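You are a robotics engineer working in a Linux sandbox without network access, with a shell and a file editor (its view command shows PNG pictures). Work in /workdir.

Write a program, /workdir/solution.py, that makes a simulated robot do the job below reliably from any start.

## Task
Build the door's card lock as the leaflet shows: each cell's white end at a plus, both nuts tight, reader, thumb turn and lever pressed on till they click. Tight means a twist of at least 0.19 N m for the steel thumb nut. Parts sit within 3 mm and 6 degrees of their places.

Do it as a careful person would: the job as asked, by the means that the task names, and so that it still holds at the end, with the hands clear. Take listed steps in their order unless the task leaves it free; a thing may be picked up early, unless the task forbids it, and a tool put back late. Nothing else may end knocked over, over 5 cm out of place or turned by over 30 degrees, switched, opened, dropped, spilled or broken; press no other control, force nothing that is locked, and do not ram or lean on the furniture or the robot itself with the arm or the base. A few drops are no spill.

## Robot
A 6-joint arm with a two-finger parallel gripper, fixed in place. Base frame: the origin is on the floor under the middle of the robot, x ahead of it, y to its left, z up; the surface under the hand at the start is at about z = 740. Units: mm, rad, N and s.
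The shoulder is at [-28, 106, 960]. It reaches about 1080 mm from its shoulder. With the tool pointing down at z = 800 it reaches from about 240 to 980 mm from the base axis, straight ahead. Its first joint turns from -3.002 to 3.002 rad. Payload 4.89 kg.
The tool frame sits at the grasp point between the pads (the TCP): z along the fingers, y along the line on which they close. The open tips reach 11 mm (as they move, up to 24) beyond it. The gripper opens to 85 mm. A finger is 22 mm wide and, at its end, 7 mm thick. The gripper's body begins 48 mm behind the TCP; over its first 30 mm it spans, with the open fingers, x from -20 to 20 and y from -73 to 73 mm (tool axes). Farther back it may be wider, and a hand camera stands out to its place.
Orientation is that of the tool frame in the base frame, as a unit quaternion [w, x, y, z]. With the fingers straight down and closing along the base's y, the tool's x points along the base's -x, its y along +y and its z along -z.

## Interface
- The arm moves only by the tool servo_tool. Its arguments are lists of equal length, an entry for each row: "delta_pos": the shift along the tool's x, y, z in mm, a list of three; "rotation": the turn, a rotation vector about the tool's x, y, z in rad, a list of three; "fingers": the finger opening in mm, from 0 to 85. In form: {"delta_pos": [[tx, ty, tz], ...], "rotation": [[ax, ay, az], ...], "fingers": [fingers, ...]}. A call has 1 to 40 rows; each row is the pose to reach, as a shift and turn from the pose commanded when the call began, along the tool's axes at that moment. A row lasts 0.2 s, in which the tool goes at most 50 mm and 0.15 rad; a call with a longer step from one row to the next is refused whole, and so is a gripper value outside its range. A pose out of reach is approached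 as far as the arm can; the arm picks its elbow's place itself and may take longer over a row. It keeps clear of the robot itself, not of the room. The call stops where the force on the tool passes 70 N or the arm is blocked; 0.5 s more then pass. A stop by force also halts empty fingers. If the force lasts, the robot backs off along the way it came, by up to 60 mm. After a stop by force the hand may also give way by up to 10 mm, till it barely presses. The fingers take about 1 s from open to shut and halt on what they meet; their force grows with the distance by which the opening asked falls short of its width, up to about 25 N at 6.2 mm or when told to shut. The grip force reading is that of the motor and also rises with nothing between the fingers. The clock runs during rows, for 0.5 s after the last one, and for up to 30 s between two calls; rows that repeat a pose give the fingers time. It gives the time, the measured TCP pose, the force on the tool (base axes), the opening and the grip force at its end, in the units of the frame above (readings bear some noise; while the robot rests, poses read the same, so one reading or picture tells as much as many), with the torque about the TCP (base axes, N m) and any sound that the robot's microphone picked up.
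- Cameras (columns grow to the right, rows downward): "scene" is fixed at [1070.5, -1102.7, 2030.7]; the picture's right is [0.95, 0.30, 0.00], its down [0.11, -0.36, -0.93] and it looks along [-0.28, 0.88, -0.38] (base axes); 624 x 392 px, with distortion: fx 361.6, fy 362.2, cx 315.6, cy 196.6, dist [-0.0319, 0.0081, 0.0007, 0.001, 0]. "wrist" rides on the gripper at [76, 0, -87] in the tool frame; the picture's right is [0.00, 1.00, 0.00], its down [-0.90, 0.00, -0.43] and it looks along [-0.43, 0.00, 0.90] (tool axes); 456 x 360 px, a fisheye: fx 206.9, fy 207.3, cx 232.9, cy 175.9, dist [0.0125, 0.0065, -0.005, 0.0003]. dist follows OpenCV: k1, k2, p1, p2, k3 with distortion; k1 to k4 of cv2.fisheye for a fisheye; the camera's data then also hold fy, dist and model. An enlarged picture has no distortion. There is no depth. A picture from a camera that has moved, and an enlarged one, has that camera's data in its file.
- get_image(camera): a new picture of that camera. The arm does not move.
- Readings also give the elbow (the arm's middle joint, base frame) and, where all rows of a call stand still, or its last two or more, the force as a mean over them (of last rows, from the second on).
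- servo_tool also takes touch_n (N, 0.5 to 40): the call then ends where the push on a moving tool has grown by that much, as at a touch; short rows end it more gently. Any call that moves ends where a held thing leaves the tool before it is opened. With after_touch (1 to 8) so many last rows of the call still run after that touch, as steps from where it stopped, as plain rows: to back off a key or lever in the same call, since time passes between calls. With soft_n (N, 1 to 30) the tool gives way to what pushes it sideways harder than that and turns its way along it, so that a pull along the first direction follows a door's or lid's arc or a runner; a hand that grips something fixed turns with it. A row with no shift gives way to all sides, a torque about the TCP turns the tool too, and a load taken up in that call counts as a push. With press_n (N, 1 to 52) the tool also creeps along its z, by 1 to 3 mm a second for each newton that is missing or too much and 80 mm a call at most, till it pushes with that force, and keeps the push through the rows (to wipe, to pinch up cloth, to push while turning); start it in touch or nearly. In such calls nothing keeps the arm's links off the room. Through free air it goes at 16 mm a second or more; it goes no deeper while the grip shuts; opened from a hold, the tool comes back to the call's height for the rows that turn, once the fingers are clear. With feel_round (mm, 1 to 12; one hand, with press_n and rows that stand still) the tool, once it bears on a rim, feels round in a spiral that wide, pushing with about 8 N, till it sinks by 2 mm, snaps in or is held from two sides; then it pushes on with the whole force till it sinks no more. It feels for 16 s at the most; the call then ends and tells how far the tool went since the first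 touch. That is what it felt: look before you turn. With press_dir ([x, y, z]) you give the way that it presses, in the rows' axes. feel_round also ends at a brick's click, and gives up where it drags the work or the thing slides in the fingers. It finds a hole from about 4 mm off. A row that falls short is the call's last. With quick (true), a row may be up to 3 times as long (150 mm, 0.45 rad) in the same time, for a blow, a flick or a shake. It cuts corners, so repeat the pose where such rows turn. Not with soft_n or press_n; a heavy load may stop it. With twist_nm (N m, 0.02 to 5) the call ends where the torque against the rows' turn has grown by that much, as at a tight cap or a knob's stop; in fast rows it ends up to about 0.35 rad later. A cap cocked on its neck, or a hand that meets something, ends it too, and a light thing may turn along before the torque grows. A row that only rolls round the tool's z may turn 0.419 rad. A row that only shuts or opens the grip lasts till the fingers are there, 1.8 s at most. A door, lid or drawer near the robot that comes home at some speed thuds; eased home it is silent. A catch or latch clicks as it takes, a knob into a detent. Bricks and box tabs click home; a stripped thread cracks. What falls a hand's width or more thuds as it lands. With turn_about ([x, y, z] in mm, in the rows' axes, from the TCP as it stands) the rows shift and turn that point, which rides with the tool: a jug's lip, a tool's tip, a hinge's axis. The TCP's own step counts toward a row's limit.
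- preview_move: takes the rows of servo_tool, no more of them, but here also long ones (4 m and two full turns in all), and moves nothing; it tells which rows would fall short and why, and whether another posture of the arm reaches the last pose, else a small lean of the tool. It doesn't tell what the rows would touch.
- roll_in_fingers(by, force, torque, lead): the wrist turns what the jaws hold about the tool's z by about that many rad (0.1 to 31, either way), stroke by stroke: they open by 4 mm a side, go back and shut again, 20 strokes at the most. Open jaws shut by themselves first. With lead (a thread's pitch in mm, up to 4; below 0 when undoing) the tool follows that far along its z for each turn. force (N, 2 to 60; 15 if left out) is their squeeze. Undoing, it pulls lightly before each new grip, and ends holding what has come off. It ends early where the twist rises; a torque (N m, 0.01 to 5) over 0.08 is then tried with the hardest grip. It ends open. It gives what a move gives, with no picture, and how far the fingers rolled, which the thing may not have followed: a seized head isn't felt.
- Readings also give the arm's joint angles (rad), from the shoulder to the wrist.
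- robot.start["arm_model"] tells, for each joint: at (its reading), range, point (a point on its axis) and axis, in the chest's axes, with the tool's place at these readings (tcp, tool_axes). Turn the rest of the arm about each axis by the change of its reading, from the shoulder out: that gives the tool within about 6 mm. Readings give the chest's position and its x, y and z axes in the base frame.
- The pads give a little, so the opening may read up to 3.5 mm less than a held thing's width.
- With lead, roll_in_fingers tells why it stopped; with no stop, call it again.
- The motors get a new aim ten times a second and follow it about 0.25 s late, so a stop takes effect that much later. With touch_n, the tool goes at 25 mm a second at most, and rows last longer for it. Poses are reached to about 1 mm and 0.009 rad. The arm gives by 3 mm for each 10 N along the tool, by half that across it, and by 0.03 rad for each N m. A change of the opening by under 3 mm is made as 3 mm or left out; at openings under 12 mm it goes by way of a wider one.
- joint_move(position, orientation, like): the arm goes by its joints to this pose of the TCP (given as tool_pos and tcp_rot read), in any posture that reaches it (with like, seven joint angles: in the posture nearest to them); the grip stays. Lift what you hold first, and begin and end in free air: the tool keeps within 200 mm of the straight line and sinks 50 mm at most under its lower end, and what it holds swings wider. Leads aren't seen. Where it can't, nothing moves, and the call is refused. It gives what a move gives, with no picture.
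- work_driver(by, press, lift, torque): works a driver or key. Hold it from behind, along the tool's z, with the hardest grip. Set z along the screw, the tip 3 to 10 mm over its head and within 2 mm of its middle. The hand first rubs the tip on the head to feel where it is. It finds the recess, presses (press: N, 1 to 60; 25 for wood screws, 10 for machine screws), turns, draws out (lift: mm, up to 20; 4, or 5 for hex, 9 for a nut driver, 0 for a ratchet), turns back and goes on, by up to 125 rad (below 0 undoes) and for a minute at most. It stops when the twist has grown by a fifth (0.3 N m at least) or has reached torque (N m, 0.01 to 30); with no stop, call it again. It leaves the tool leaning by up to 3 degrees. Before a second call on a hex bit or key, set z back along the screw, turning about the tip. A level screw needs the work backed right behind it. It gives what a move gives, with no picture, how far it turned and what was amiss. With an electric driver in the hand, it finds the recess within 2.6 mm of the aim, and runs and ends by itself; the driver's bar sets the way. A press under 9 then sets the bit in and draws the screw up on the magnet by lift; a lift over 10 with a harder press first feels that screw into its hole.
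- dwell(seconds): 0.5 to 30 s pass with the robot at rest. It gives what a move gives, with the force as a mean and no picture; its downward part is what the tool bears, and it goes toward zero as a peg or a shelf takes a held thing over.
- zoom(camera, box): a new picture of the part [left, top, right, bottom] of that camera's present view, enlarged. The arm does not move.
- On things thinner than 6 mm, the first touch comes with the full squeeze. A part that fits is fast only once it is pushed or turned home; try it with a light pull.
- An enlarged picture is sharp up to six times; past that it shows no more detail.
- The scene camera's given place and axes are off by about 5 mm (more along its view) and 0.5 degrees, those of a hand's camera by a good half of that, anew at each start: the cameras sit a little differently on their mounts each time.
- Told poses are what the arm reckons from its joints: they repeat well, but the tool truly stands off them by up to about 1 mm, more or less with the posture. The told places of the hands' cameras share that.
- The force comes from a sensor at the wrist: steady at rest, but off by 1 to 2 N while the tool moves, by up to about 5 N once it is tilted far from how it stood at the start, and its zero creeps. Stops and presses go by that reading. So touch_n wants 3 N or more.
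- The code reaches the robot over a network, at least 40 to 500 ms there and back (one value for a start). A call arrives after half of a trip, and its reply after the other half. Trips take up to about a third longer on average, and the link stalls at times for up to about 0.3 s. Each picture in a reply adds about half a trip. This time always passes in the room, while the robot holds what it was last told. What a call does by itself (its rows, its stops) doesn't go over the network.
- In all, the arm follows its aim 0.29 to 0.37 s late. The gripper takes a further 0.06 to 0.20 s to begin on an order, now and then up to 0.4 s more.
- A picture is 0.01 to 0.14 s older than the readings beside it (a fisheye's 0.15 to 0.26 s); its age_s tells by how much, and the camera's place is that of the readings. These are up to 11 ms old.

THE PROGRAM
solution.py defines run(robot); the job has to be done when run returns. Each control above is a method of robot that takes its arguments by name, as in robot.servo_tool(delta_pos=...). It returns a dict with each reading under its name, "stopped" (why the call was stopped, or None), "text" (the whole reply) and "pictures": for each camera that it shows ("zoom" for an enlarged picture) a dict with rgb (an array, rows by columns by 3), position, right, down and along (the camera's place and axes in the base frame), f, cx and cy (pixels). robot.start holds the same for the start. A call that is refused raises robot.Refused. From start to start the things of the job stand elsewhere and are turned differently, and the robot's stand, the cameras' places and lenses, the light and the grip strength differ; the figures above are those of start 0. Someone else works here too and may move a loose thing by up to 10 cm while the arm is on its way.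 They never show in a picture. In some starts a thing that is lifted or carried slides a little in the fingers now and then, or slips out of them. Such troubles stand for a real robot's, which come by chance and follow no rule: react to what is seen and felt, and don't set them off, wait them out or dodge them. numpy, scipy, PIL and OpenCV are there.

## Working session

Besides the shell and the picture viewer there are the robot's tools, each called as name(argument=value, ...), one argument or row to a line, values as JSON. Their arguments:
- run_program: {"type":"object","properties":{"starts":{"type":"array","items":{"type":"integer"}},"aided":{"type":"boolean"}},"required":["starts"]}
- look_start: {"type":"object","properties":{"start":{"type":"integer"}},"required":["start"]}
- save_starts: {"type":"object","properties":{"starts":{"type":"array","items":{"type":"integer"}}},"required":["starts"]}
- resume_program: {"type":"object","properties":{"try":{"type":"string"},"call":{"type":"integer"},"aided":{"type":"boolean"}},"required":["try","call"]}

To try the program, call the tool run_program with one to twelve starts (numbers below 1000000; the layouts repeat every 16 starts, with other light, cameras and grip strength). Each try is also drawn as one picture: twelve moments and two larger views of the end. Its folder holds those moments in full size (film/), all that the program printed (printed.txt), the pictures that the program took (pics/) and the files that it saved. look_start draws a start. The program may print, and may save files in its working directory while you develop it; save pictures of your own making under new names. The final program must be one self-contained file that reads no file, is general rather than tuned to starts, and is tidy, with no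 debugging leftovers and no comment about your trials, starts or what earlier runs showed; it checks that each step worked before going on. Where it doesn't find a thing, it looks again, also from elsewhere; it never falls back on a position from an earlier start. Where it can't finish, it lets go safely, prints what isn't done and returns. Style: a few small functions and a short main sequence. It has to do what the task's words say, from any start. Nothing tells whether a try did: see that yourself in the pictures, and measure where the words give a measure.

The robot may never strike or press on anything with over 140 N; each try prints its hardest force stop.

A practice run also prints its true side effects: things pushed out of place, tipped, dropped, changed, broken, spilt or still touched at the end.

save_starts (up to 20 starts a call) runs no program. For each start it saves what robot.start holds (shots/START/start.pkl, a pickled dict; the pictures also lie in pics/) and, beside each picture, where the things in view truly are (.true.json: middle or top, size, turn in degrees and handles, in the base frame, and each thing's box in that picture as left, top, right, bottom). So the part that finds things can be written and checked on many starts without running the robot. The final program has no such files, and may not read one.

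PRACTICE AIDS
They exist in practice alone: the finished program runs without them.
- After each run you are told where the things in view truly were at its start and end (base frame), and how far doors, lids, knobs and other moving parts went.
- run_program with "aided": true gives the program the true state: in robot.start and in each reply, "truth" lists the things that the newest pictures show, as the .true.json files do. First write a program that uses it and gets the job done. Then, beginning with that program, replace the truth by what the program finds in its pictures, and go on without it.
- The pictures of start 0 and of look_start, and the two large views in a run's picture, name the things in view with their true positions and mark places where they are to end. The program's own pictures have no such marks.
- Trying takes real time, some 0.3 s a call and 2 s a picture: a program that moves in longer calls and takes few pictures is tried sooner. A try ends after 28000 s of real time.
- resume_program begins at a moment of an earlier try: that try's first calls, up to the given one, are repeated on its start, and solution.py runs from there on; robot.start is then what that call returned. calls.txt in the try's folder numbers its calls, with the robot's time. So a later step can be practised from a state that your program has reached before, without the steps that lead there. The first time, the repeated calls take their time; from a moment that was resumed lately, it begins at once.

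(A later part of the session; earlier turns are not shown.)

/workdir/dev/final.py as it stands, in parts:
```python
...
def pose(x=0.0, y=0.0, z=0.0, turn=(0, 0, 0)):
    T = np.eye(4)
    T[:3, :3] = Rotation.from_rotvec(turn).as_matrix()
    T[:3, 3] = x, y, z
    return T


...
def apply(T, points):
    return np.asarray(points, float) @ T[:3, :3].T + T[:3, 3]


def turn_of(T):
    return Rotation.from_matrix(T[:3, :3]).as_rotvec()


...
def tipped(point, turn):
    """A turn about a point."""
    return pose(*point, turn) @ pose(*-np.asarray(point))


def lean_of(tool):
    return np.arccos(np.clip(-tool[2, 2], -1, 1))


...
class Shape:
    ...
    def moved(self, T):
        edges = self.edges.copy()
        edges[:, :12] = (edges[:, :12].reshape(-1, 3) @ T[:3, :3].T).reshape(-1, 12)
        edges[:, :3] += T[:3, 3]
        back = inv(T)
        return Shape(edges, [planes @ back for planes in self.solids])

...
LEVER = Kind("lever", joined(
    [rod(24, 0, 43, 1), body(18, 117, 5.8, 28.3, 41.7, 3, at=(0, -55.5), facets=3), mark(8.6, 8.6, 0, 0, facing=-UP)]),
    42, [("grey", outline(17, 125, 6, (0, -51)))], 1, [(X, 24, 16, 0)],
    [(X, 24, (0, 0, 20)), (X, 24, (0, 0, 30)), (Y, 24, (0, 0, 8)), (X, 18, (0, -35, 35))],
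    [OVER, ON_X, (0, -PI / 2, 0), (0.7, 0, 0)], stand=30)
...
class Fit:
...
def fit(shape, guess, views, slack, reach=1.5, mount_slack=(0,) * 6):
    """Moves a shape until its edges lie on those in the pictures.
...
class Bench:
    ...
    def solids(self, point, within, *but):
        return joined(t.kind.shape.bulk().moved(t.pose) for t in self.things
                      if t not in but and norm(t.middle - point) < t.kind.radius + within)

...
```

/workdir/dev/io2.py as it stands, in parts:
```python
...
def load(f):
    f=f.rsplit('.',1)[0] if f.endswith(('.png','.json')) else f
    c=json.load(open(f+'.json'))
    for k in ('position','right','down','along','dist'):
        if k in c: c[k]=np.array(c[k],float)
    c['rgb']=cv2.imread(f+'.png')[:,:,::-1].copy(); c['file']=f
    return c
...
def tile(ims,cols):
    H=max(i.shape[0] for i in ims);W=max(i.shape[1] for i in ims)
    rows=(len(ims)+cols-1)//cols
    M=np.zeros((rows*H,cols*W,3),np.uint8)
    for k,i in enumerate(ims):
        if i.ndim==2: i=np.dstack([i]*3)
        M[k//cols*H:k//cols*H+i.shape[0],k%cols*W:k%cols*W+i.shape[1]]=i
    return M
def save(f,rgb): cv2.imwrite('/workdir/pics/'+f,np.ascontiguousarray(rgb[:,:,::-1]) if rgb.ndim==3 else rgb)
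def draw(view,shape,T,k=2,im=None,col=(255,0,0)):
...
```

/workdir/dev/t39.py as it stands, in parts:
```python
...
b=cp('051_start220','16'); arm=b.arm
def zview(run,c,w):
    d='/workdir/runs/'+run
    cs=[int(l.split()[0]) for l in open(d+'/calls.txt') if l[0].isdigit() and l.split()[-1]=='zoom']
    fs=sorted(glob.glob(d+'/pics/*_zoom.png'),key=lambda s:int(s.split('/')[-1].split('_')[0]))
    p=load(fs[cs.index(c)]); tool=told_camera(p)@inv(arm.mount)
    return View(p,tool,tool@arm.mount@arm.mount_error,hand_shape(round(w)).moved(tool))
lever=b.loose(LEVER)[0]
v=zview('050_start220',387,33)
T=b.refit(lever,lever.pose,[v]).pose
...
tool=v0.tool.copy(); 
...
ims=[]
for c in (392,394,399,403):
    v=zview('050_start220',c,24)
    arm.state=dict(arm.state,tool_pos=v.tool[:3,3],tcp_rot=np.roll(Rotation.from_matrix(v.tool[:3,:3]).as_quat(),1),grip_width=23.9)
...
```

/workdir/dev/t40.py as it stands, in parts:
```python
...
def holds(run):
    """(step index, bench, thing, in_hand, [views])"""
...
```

View /workdir/pics/m.png

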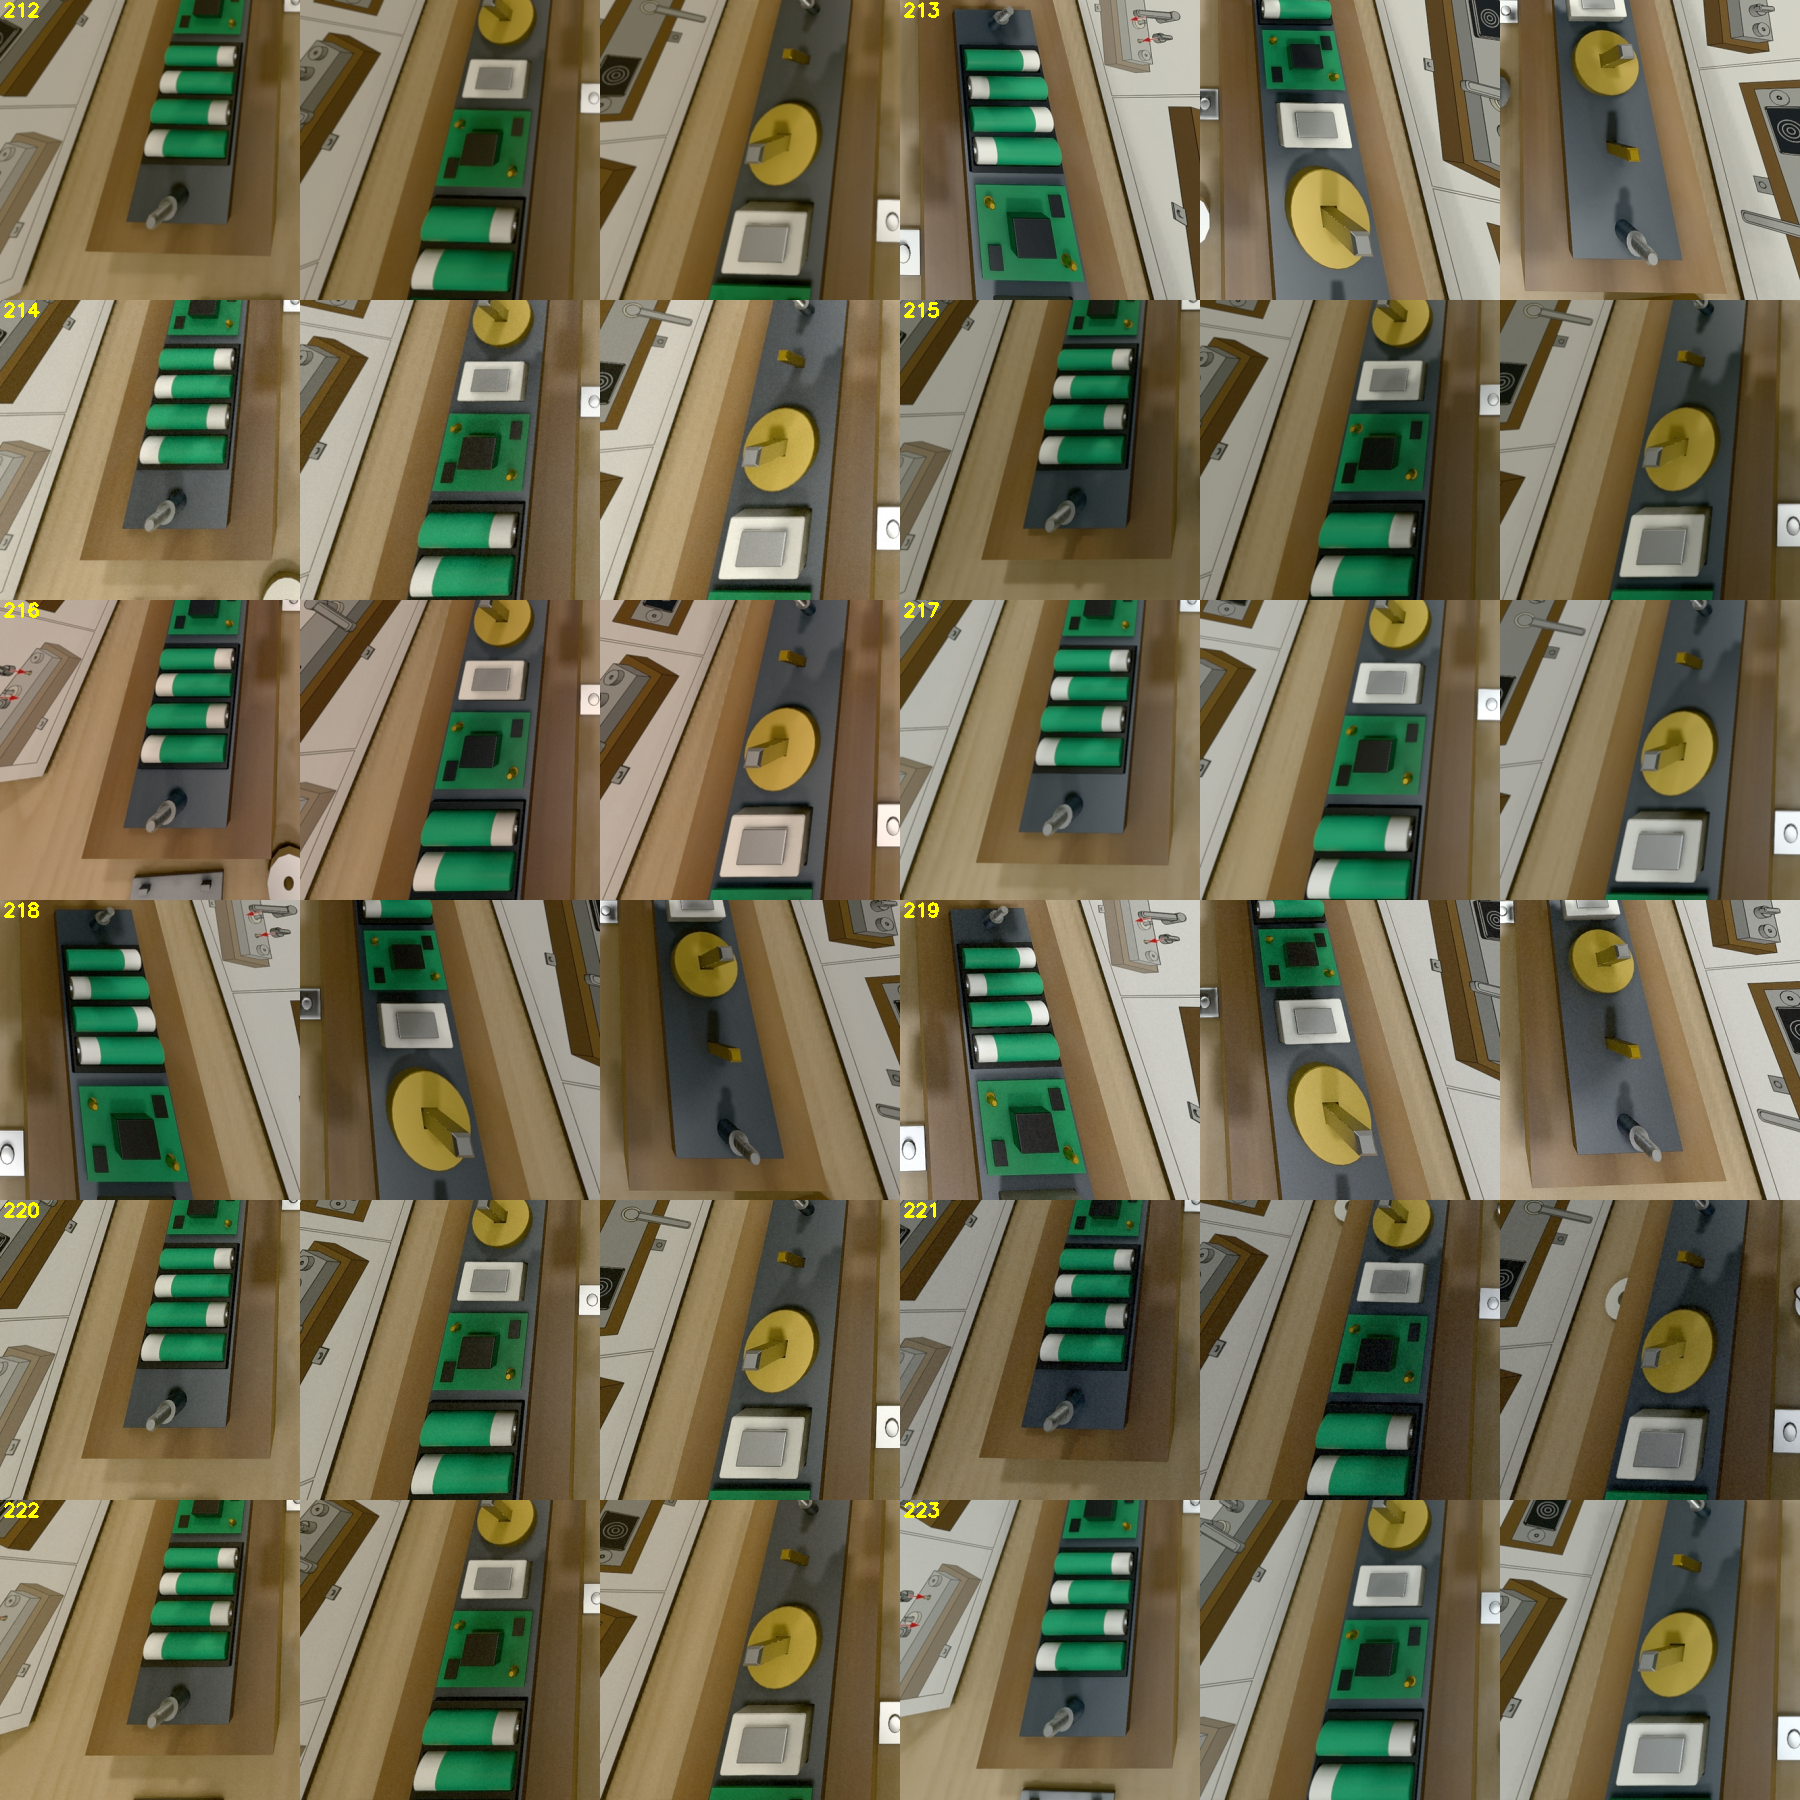

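```bash
cd /workdir/dev && cat > t41.py <<'E'
from rp import *
import pickle
R=pickle.load(open('holds.pkl','rb'))
def d(f,ih):
    kind_mid=np.array([0,0,17.])
    M=f.pose@inv(ih); return apply(M,kind_mid)-kind_mid, np.degrees(turn_of(M))[1]
for run,name,kn,m,gate,ih,best,alts in R:
    if not alts: continue
    straight=[f for f in [best]+alts if norm(turn_of(f.pose@inv(ih)))<0.15]
    turned=[f for f in alts if norm(turn_of(f.pose@inv(ih)))>=0.15]
    if not turned: continue
    a=max(turned); s=max(straight); sh,t=d(a,ih)
    if a.sure>s.sure-0.08:
        print(f"{run[:3]}_{run[9:]} {name} {kn} #{m} {'G' if gate else '-'} straight {s.support:.2f}/{s.sure:.2f} alt {a.support:.2f}/{a.sure:.2f} ratio {a.edges/max(best.edges,1):.2f} {a.edges/max(f.edges for f in straight):.2f} sh {sh[0]:.1f},{sh[2]:.1f} turn {t:.0f}", 'WIN' if a>s else '')
E
python t41.py
cat >> t39.py <<'E'
E
python - <<'E'
s=open('/workdir/dev/t39.py').read()
s=s.replace("ims=[]\nfor c in","""ih0=b.in_hand
for c in (392,394,399):
  v=zview('050_start220',c,24)
  for off in ((0,0,0),(1,0,0),(-1,0,0),(0,0,1),(0,0,-1)):
    ih=pose(*off)@ih0; kind=LEVER
    around=b.solids(apply(v.tool@ih,kind.middle),80,lever).moved(inv(v.tool))
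    def fitted(in_hand, slack, reach, doubt=0):
        found = fit(kind.shape.moved(in_hand) + around, v.tool, [v], slack, reach)
        return Fit(found.sure - doubt, found.support, found.edges, inv(v.tool) @ found.pose @ in_hand, found.mount)
    best=fitted(ih,(0.3, 0.5, 0.2, 0.01, 0.005, 0.03), 2)
    down = -v.tool[2, :3] * [1, 0, 1]
    slides = [pose(*far * down) @ ih for far in np.arange(0, kind.height / 3 + 4, 2)]
    alts=[fitted(T, (0.4, 0.5, 1, 0.01, 0.01, 0.03), 2, 0.12) for T in slides]+[fitted(tipped((0, 0, 17), (0, turn, 0)) @ T, (3, 0.5, 3, 0.03, 0.1, 0.05), 5, 0.22) for T in slides[::3] for turn in (0, 0.3, -0.3, 0.6, -0.6)]
    straight=[f for f in [best]+alts if norm(turn_of(f.pose@inv(ih)))<0.15]
    turned=[f for f in alts if norm(turn_of(f.pose@inv(ih)))>=0.15]
    a=max(turned); s=max(straight)
    print(c,off,f"un {best.support:.2f}/{best.sure:.2f} straight {s.support:.2f}/{s.sure:.2f} alt {a.support:.2f}/{a.sure:.2f} ratio {a.edges/best.edges:.2f} {a.edges/max(f.edges for f in straight):.2f}",np.degrees(turn_of(a.pose@inv(ih))),(s.pose-ih0)[:3,3],np.degrees(turn_of(s.pose@inv(ih))))
sys.exit()
ims=[]
for c in""")
open('/workdir/dev/t43.py','w').write(s)
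E
python t43.py
```

```text
051_220 16 lever #2 G straight 0.69/0.59 alt 0.79/0.55 ratio 0.84 0.84 sh -9.7,5.6 turn -21 
040_76 16 lever #0 - straight 0.72/0.66 alt 0.86/0.63 ratio 0.96 0.92 sh -10.5,4.5 turn -26 
038_69 16 lever #1 G straight 0.18/0.17 alt 0.78/0.49 ratio 4.86 2.23 sh 4.1,-0.3 turn -43 WIN
035_60 16 lever #0 - straight 0.74/0.68 alt 0.89/0.67 ratio 0.95 0.90 sh -11.0,5.6 turn -25 
035_54 1 short spindle #1 G straight 0.48/0.42 alt 0.86/0.58 ratio 2.16 0.63 sh 0.2,6.0 turn 34 WIN
035_54 1 short spindle #2 G straight 0.93/0.62 alt 1.00/0.75 ratio 1.83 1.26 sh 4.1,3.1 turn 13 WIN
035_48 0 long spindle #1 G straight 0.52/0.50 alt 0.98/0.72 ratio 1.87 1.19 sh 0.2,-2.1 turn 23 WIN
035_48 0 long spindle #2 G straight 0.56/0.38 alt 0.93/0.70 ratio 2.54 1.61 sh -0.1,-2.2 turn 35 WIN
035_48 0 long spindle #3 G straight 0.68/0.60 alt 0.96/0.63 ratio 1.51 1.51 sh -3.8,4.6 turn 21 WIN
034_44 16 lever #3 G straight 0.52/0.22 alt 0.89/0.61 ratio 3.71 2.27 sh 0.3,3.4 turn 25 WIN
034_37 16 lever #0 G straight 0.51/0.37 alt 0.91/0.64 ratio 2.85 1.95 sh 1.7,-1.7 turn -20 WIN
0.5289071884038458 0.54768753
[-0.39 -2.53 57.96]
392 (0, 0, 0) un 0.54/0.52 straight 0.82/0.58 alt 0.84/0.59 ratio 1.24 0.92 [ -0.16 -25.15  -1.18] [-3.29  0.21 -6.1 ] [ 0.18 -8.19 -1.03]
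392 (1, 0, 0) un 0.44/0.39 straight 0.53/0.40 alt 0.84/0.59 ratio 1.54 1.12 [ -0.18 -25.28  -1.19] [-0.35  0.19  0.42] [-0.21 -0.3   0.21]
392 (-1, 0, 0) un 0.50/0.45 straight 0.80/0.57 alt 0.84/0.60 ratio 1.35 0.95 [ -0.13 -25.05  -1.15] [-3.68  0.13 -5.77] [ 0.28 -8.37 -0.97]
392 (0, 0, 1) un 0.50/0.49 straight 0.50/0.49 alt 0.84/0.59 ratio 1.32 1.12 [ -0.14 -25.18  -1.16] [-0.34  0.14  0.9 ] [-0.17 -0.09  0.21]
392 (0, 0, -1) un 0.54/0.53 straight 0.80/0.56 alt 0.84/0.60 ratio 1.24 0.97 [ -0.17 -25.15  -1.18] [-3.24  0.11 -6.53] [ 0.3  -8.38 -0.99]
394 (0, 0, 0) un 0.43/0.41 straight 0.43/0.41 alt 0.77/0.48 ratio 1.42 1.07 [ -0.09 -25.16  -0.93] [ 0.02 -0.43 -0.  ] [ 0.35  0.   -0.63]
394 (1, 0, 0) un 0.42/0.37 straight 0.67/0.38 alt 0.76/0.45 ratio 1.45 0.95 [  0.07 -26.73  -0.59] [ 8.12 -0.   -5.36] [ 0.18  6.91 -0.83]
394 (-1, 0, 0) un 0.50/0.47 straight 0.50/0.47 alt 0.76/0.47 ratio 1.21 1.11 [ -0.06 -25.09  -0.92] [-1.18  0.15 -0.07] [-0.07 -0.07  0.13]
394 (0, 0, 1) un 0.42/0.39 straight 0.42/0.39 alt 0.77/0.47 ratio 1.46 1.11 [ -0.06 -25.44  -0.92] [-0.17 -0.53  0.94] [ 0.42 -0.05 -0.6 ]
394 (0, 0, -1) un 0.48/0.45 straight 0.48/0.45 alt 0.79/0.51 ratio 1.31 0.98 [ -0.11 -24.94  -0.92] [-0.39  0.18 -1.12] [-0.06 -0.13 -0.12]
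399 (0, 0, 0) un 0.37/0.36 straight 0.65/0.38 alt 0.74/0.45 ratio 1.61 0.92 [  0.01 -27.53  -0.22] [ 8.92 -0.14 -6.76] [ 0.39  6.99 -1.03]
399 (1, 0, 0) un 0.29/0.27 straight 0.66/0.39 alt 0.74/0.45 ratio 2.02 0.92 [ -0.05 -27.64  -0.21] [ 8.55 -0.17 -6.11] [ 0.45  5.12 -1.01]
399 (-1, 0, 0) un 0.44/0.42 straight 0.44/0.42 alt 0.74/0.45 ratio 1.40 1.09 [  0.05 -27.1   -0.14] [-1.24  0.27 -0.08] [-0.16 -0.08  0.16]
399 (0, 0, 1) un 0.34/0.30 straight 0.64/0.37 alt 0.73/0.44 ratio 1.74 0.97 [ -0.05 -27.48  -0.17] [ 8.06 -0.1  -5.02] [ 0.27  7.19 -0.71]
399 (0, 0, -1) un 0.43/0.40 straight 0.43/0.40 alt 0.75/0.46 ratio 1.44 1.07 [  0.05 -27.1   -0.11] [-0.39  0.2  -1.13] [-0.09 -0.11 -0.12]
```

```bash
cd /workdir/dev && python - <<'E'
s=open('/workdir/dev/t39.py').read()
s=s[:s.index("ims=[]\nfor c in")]+'''
ih0=b.in_hand; ims=[]
for c in (392,394,399):
  v=zview('050_start220',c,24); kind=LEVER
  around=b.solids(apply(v.tool@ih0,kind.middle),80,lever).moved(inv(v.tool))
  def fitted(in_hand, slack, reach, doubt=0):
        found = fit(kind.shape.moved(in_hand) + around, v.tool, [v], slack, reach)
        return Fit(found.sure - doubt, found.support, found.edges, inv(v.tool) @ found.pose @ in_hand, found.mount)
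  top=apply(ih0,[0,0,43])
  row=[]
  for turn in np.radians([8,4,0,-4,-8,-12,-16,-20,-25,-30]):
    f=max(fitted(pose(dx,0,dz)@tipped(top,(0,turn,0))@ih0,(2,0.5,2,0.02,0.004,0.05),3) for dx in (-2,0,2) for dz in (-3,0,3))
    print(c,round(np.degrees(turn)),f"{f.support:.2f} {f.sure:.2f} {f.edges:.0f}",apply(f.pose,[0,0,43])-top)
    if round(np.degrees(turn)) in (0,-8,-25):
        im=cv2.resize(np.uint8(255*(v.rgb/255)**0.6),None,fx=5,fy=5,interpolation=cv2.INTER_CUBIC)
        im=draw(v,LEVER.shape,v.tool@f.pose,5,im); im=im[::-1,::-1]
        H=im.shape[0]; ims.append(im[int(H*.62):int(H*.96),int(H*.36):int(H*.64)])
save('m.png',tile(ims,3))
'''
open('/workdir/dev/t44.py','w').write(s)
E
python t44.py
```

```text
0.5289071884038458 0.54768753
[-0.39 -2.53 57.96]
392 8 0.55 0.52 196 [ 1.65 -0.3  -2.26]
392 4 0.62 0.58 230 [ 0.96 -0.11 -1.59]
392 0 0.53 0.52 197 [ 0.13  0.09 -0.29]
392 -4 0.66 0.64 240 [-0.59  0.03  1.08]
392 -8 0.81 0.80 269 [ 1.6  0.  -2.5]
392 -12 0.76 0.74 183 [ 0.82  0.01 -0.59]
392 -16 0.77 0.75 182 [ 0.81  0.01 -0.26]
392 -20 0.77 0.77 185 [0.39 0.1  0.62]
392 -25 0.84 0.81 249 [ 1.78 -0.05 -1.  ]
392 -30 0.78 0.75 243 [0.9  0.07 1.39]
394 8 0.56 0.54 203 [ 0.6  -0.09 -2.98]
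394 4 0.72 0.68 262 [ 4.97 -0.12 -6.94]
394 0 0.63 0.51 226 [ 1.19  0.05 -4.25]
394 -4 0.70 0.58 244 [ 1.25  0.12 -4.39]
394 -8 0.80 0.78 265 [ 0.74 -0.04 -3.45]
394 -12 0.72 0.60 166 [ 1.08 -0.03 -3.69]
394 -16 0.70 0.59 161 [-0.19  0.07 -1.22]
394 -20 0.68 0.62 159 [-0.51  0.16  0.25]
394 -25 0.77 0.69 215 [ 0.05 -0.02 -0.48]
394 -30 0.69 0.66 213 [-1.05  0.2   2.37]
399 8 0.54 0.52 194 [ 1.39 -0.02 -4.23]
399 4 0.59 0.51 219 [ 4.2  -0.04 -6.24]
399 0 0.53 0.50 204 [ 4.35 -0.38  2.1 ]
399 -4 0.66 0.57 222 [ 0.88  0.16 -3.94]
399 -8 0.79 0.76 256 [ 0.77 -0.03 -3.68]
399 -12 0.69 0.59 160 [ 0.76  0.08 -3.2 ]
399 -16 0.67 0.60 155 [-0.75  0.14  0.04]
399 -20 0.69 0.62 161 [-0.64  0.16  0.25]
399 -25 0.76 0.70 225 [-0.03  0.   -0.38]
399 -30 0.69 0.64 212 [-0.84  0.26  1.86]
```

View /workdir/pics/m.png

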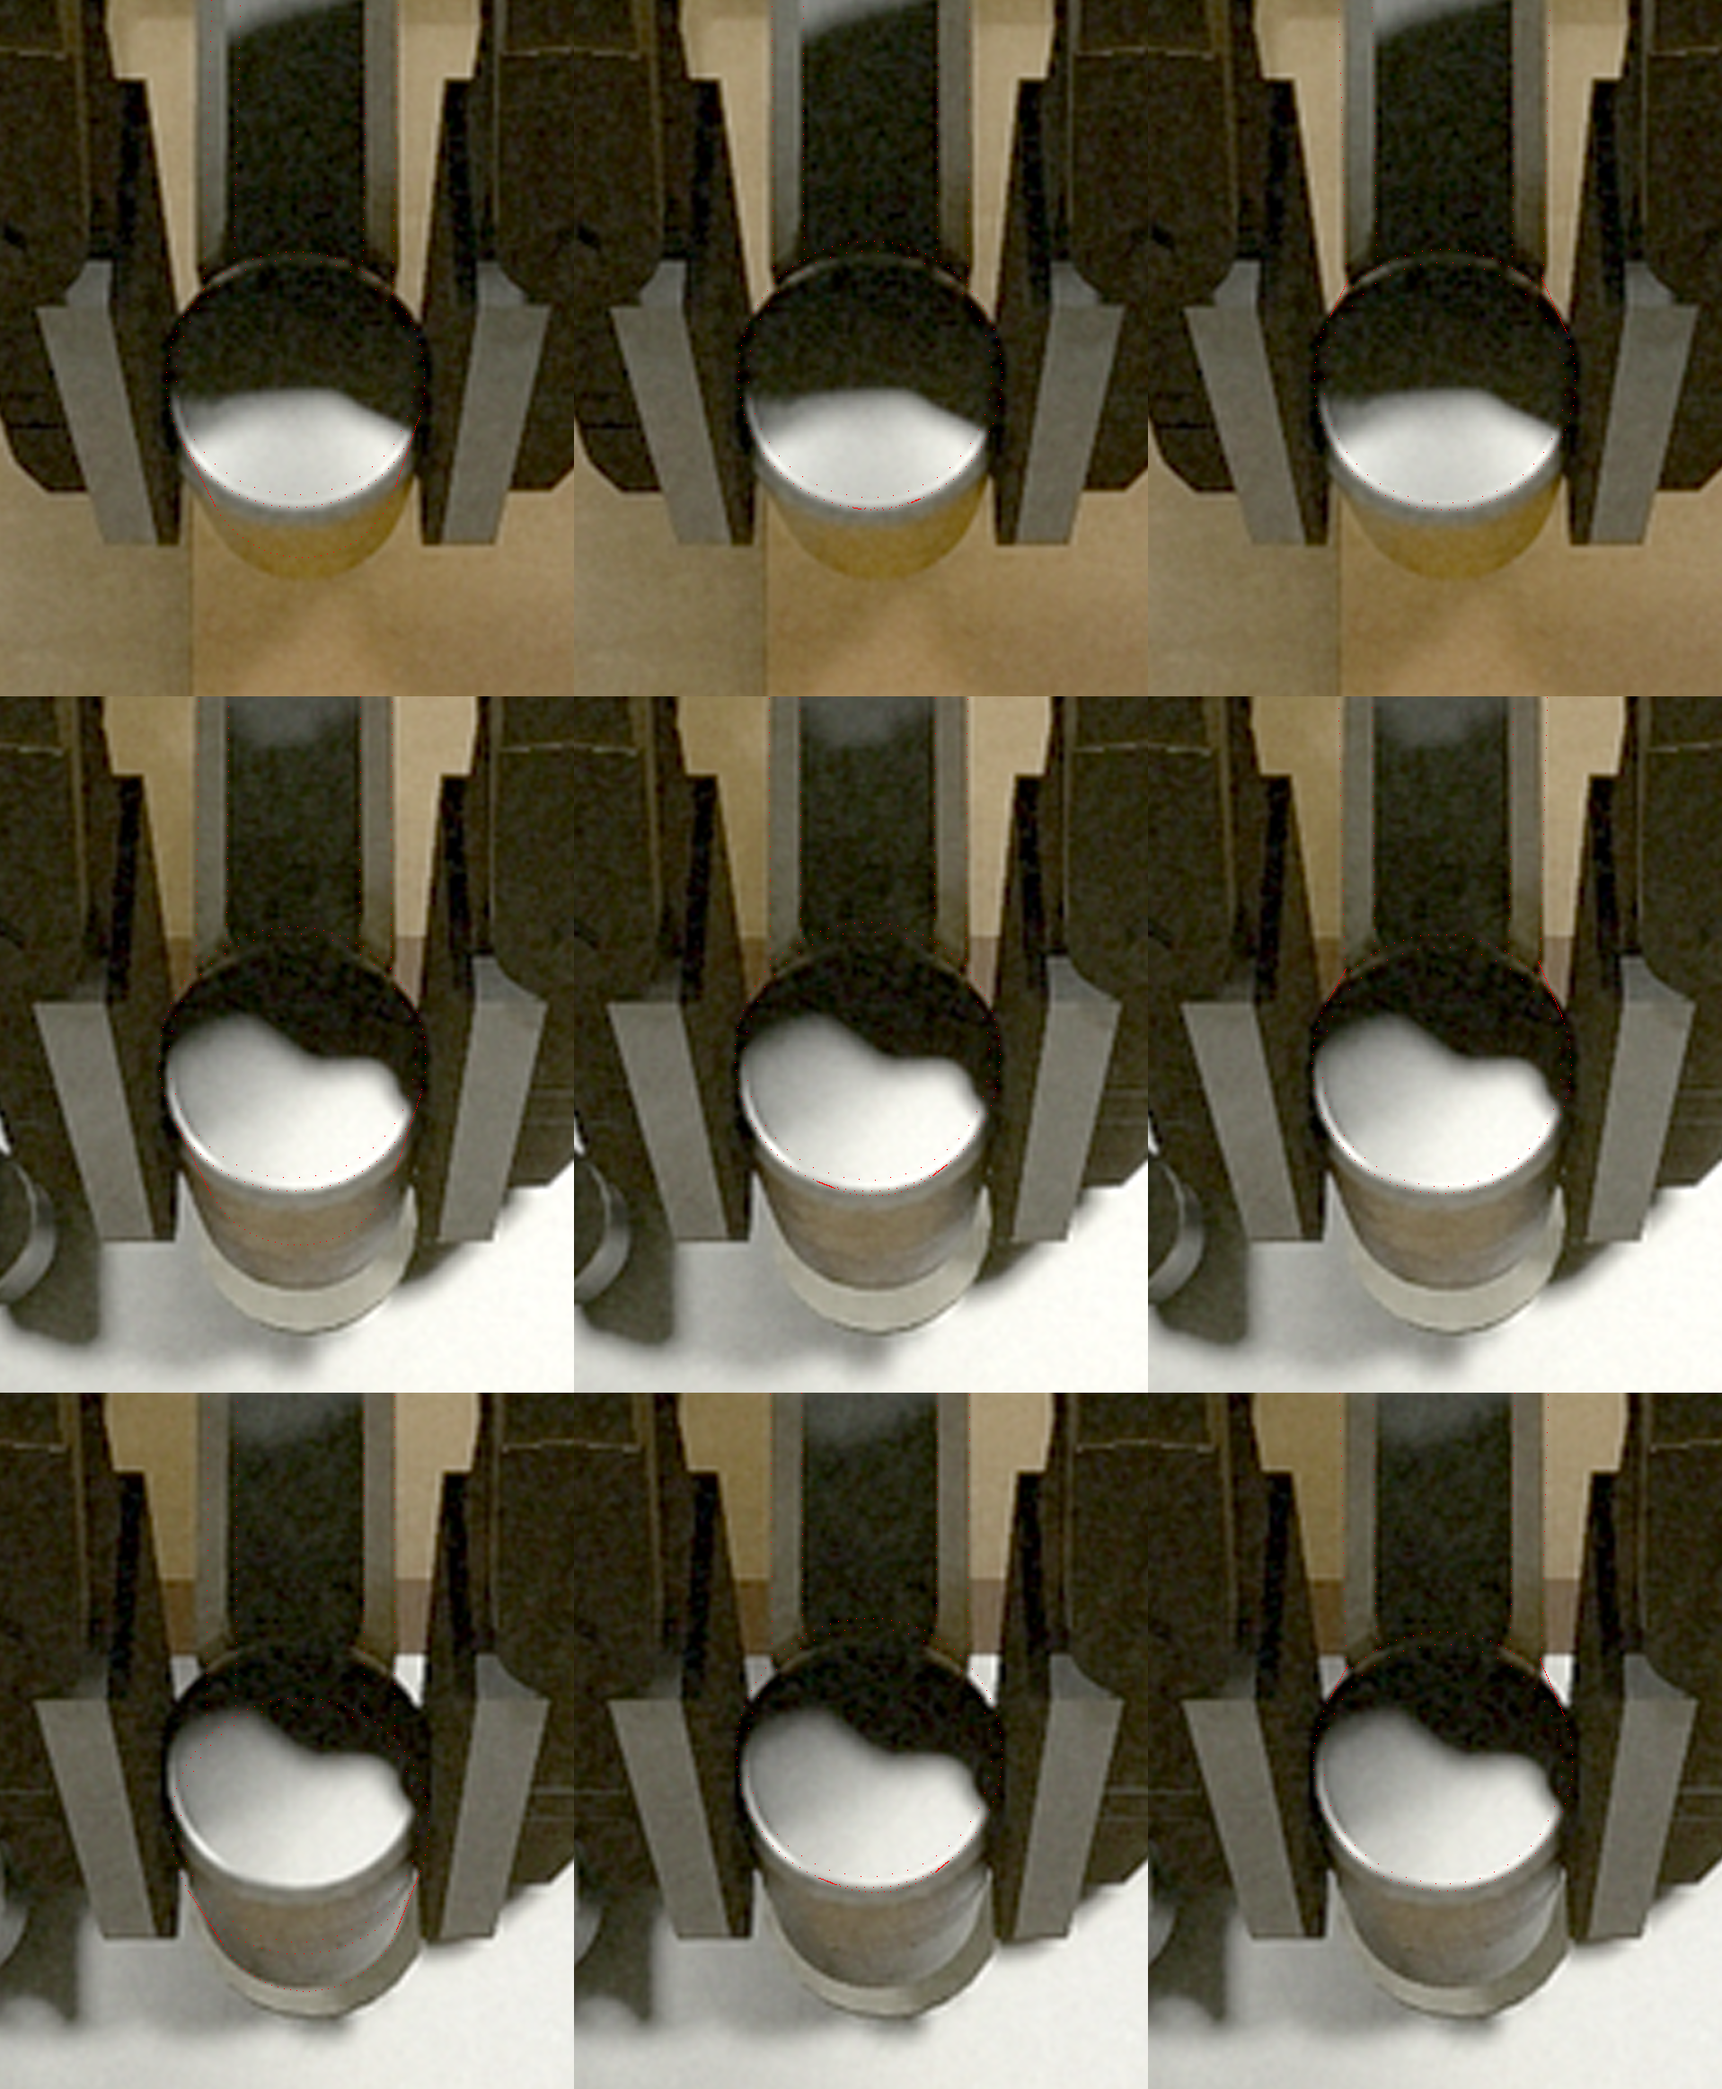

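```bash
cd /workdir/dev && python - <<'E'
s=open('/workdir/dev/t44.py').read()
s=s[:s.index("  row=[]")]+'''
  out=[]
  for turn in np.radians(np.arange(-2,13,2)):
    f=max(fitted(pose(dx,0,dz)@tipped(top,(0,turn,0))@ih0,(0.7,0.5,1.5,0.02,0.01,0.05),1) for dx in (-3,-2,-1,0,1,2) for dz in (-3,0,3,6))
    print(c,round(np.degrees(turn)),f"{f.support:.2f} {f.sure:.2f} {f.edges:.0f}",apply(f.pose,[0,0,43])-top,np.degrees(turn_of(f.pose@inv(ih0))))
    out.append(f)
  f=max(out)
  im=cv2.resize(np.uint8(255*(v.rgb/255)**0.6),None,fx=4,fy=4,interpolation=cv2.INTER_CUBIC)
  m=draw(v,LEVER.shape,v.tool@f.pose,4,np.zeros_like(im)); im[cv2.dilate(m[...,0],np.ones((2,2)))>0]=(255,0,0); im=im[::-1,::-1]
  H=im.shape[0]; ims.append(im[int(H*.62):int(H*.96),int(H*.36):int(H*.64)])
save('m.png',tile(ims,3))
'''
open('/workdir/dev/t45.py','w').write(s)
E
python t45.py
```

```text
0.5289071884038458 0.54768753
[-0.39 -2.53 57.96]
392 -2 0.57 0.55 209 [-1.22 -0.01  1.2 ] [-0.14 -2.01  0.14]
392 0 0.54 0.53 201 [-0.45  0.16  0.41] [-0.42 -0.01  0.32]
392 2 0.53 0.51 197 [ 0.33 -0.19 -0.31] [1.08 2.25 0.17]
392 4 0.61 0.57 227 [ 0.85 -0.1  -1.72] [0.31 4.08 0.04]
392 6 0.55 0.54 207 [-3.01  0.16  2.32] [-0.21  6.13  1.04]
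392 8 0.50 0.49 185 [ 2.16 -0.09 -3.3 ] [-0.09  7.87 -0.1 ]
392 10 0.50 0.48 186 [ 2.11 -0.04 -2.87] [-0.54 10.03  0.05]
392 12 0.50 0.49 191 [ 2.31  0.1  -3.11] [-1.15 12.08  0.22]
394 -2 0.65 0.53 231 [ 0.44  0.19 -3.02] [ 0.16 -2.12 -0.4 ]
394 0 0.62 0.50 222 [ 1.01  0.04 -3.88] [-0.   -0.27 -0.68]
394 2 0.52 0.50 184 [ 0.77 -0.53 -1.09] [ 1.32  1.84 -0.78]
394 4 0.57 0.55 213 [ 2.98 -0.05 -3.82] [-0.12  4.72 -0.56]
394 6 0.56 0.54 207 [ 2.34 -0.31 -3.47] [-0.02  5.87 -0.86]
394 8 0.56 0.53 201 [ 1.63 -0.07 -4.46] [ 0.1   7.6  -0.32]
394 10 0.49 0.48 184 [ 0.41 -0.03 -2.38] [-0.05 10.01  0.13]
394 12 0.57 0.55 209 [ 1.95 -0.33 -4.31] [ 1.34 12.33 -0.28]
399 -2 0.62 0.52 219 [ 1.    0.15 -4.15] [-0.05 -2.31 -0.66]
399 0 0.56 0.46 203 [ 0.99  0.07 -3.99] [-0.29 -0.21 -0.71]
399 2 0.55 0.48 191 [ 2.28  0.41 -3.55] [-1.17  2.   -0.39]
399 4 0.51 0.46 185 [ 1.07  0.18 -3.88] [-1.33  4.06 -0.5 ]
399 6 0.51 0.49 191 [ 2.39  0.01 -3.65] [-0.    5.95 -0.29]
399 8 0.53 0.50 191 [ 1.01 -0.02 -3.65] [-0.02  7.81 -0.16]
399 10 0.50 0.48 185 [ 1.2  -0.05 -3.69] [ 0.21 10.18 -0.06]
399 12 0.55 0.53 202 [ 1.78 -0.26 -4.27] [ 1.21 12.17 -0.21]
```

View /workdir/pics/m.png

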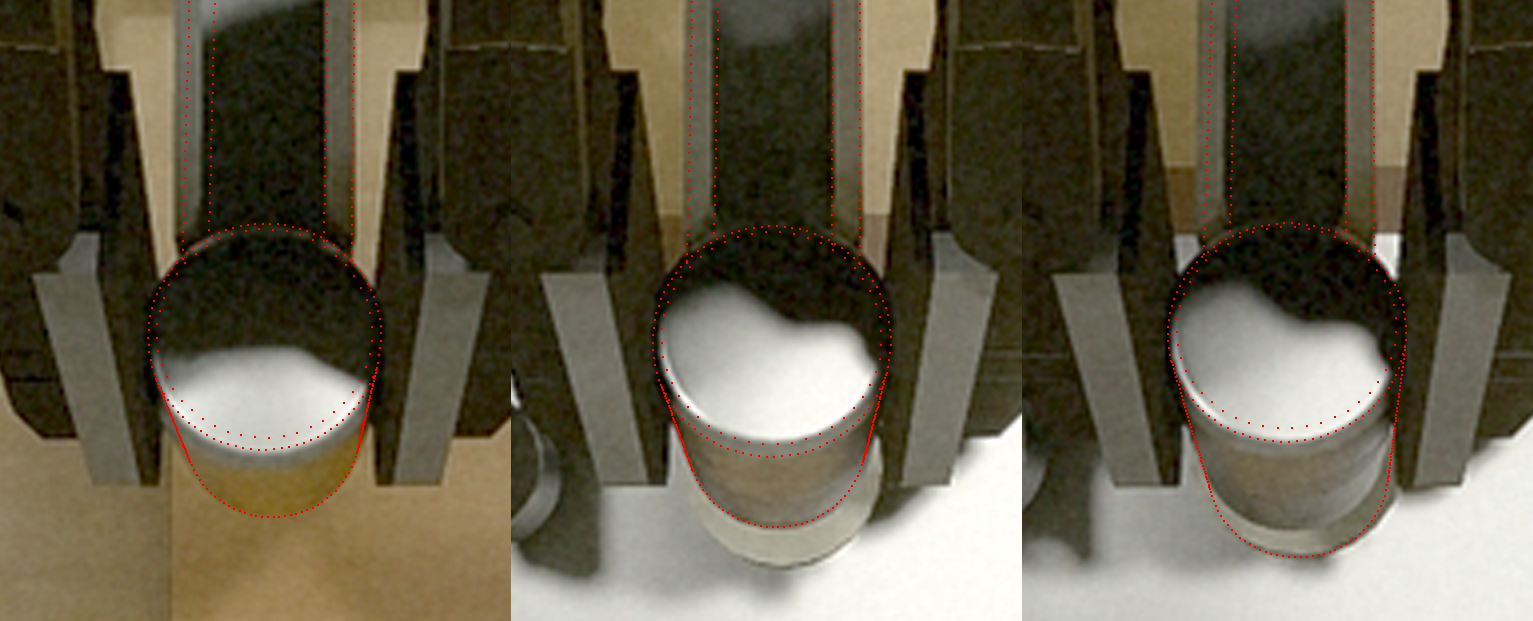

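```bash
cd /workdir/dev && python - <<'E'
s=open('/workdir/dev/t39.py').read()
s=s[:s.index("v=zview('050_start220',387")]+'''
import t40
name,b,th,ih0,hv,ws=[h for h in t40.holds('051_start220') if h[0]=='16'][0]; arm=b.arm; lever=th
ims=[]
for v in hv+[zview('050_start220',c,24) for c in (392,394,399)]:
  kind=LEVER
  around=b.solids(apply(v.tool@ih0,kind.middle),80,lever).moved(inv(v.tool))
  found = fit(kind.shape.moved(ih0) + around, v.tool, [v], (0.3, 0.5, 0.2, 0.01, 0.005, 0.03), 2)
  print(found.support,found.sure,found.edges,v.tool[:3,3],v.lens['f'],v.lens['cx'],v.lens['cy'],lean_of(v.tool))
  im=cv2.resize(np.uint8(255*(v.rgb/255)**0.6),None,fx=4,fy=4,interpolation=cv2.INTER_CUBIC)
  m=draw(v,LEVER.shape,v.tool@ih0,4,np.zeros_like(im)); im[cv2.dilate(m[...,0],np.ones((2,2)))>0]=(255,0,0); im=im[::-1,::-1]
  H=im.shape[0]; ims.append(im[int(H*.66):int(H*.96),int(H*.38):int(H*.62)])
save('m.png',tile(ims,3))
'''
open('/workdir/dev/t46.py','w').write(s)
E
python t46.py
```

```text
0.68948334 0.6211356063456135 245.45607 [963.3 346.3 864.5] 308.2 222.4 30.2 0.40540656931411206
0.7284168 0.69306521059121 259.31638 [675.6 469.  906.1] 308.3 221.3 30.0 0.406317190406769
0.6754875 0.5800287609339717 240.47356 [675.8 468.8 864.8] 308.6 221.5 29.8 0.4054438542894597
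0.7056921 0.6688207673604489 251.2264 [967.44 344.44 865.53] 308.8 220.8 29.3 0.3943416784857826
0.65801966 0.5396761667233976 233.59697 [678.87 467.87 905.33] 309.0 221.5 29.3 0.3952215807059173
0.577687 0.45563135896646834 205.65659 [679.97 467.15 882.4 ] 309.2 221.1 29.0 0.3955760287160545
```

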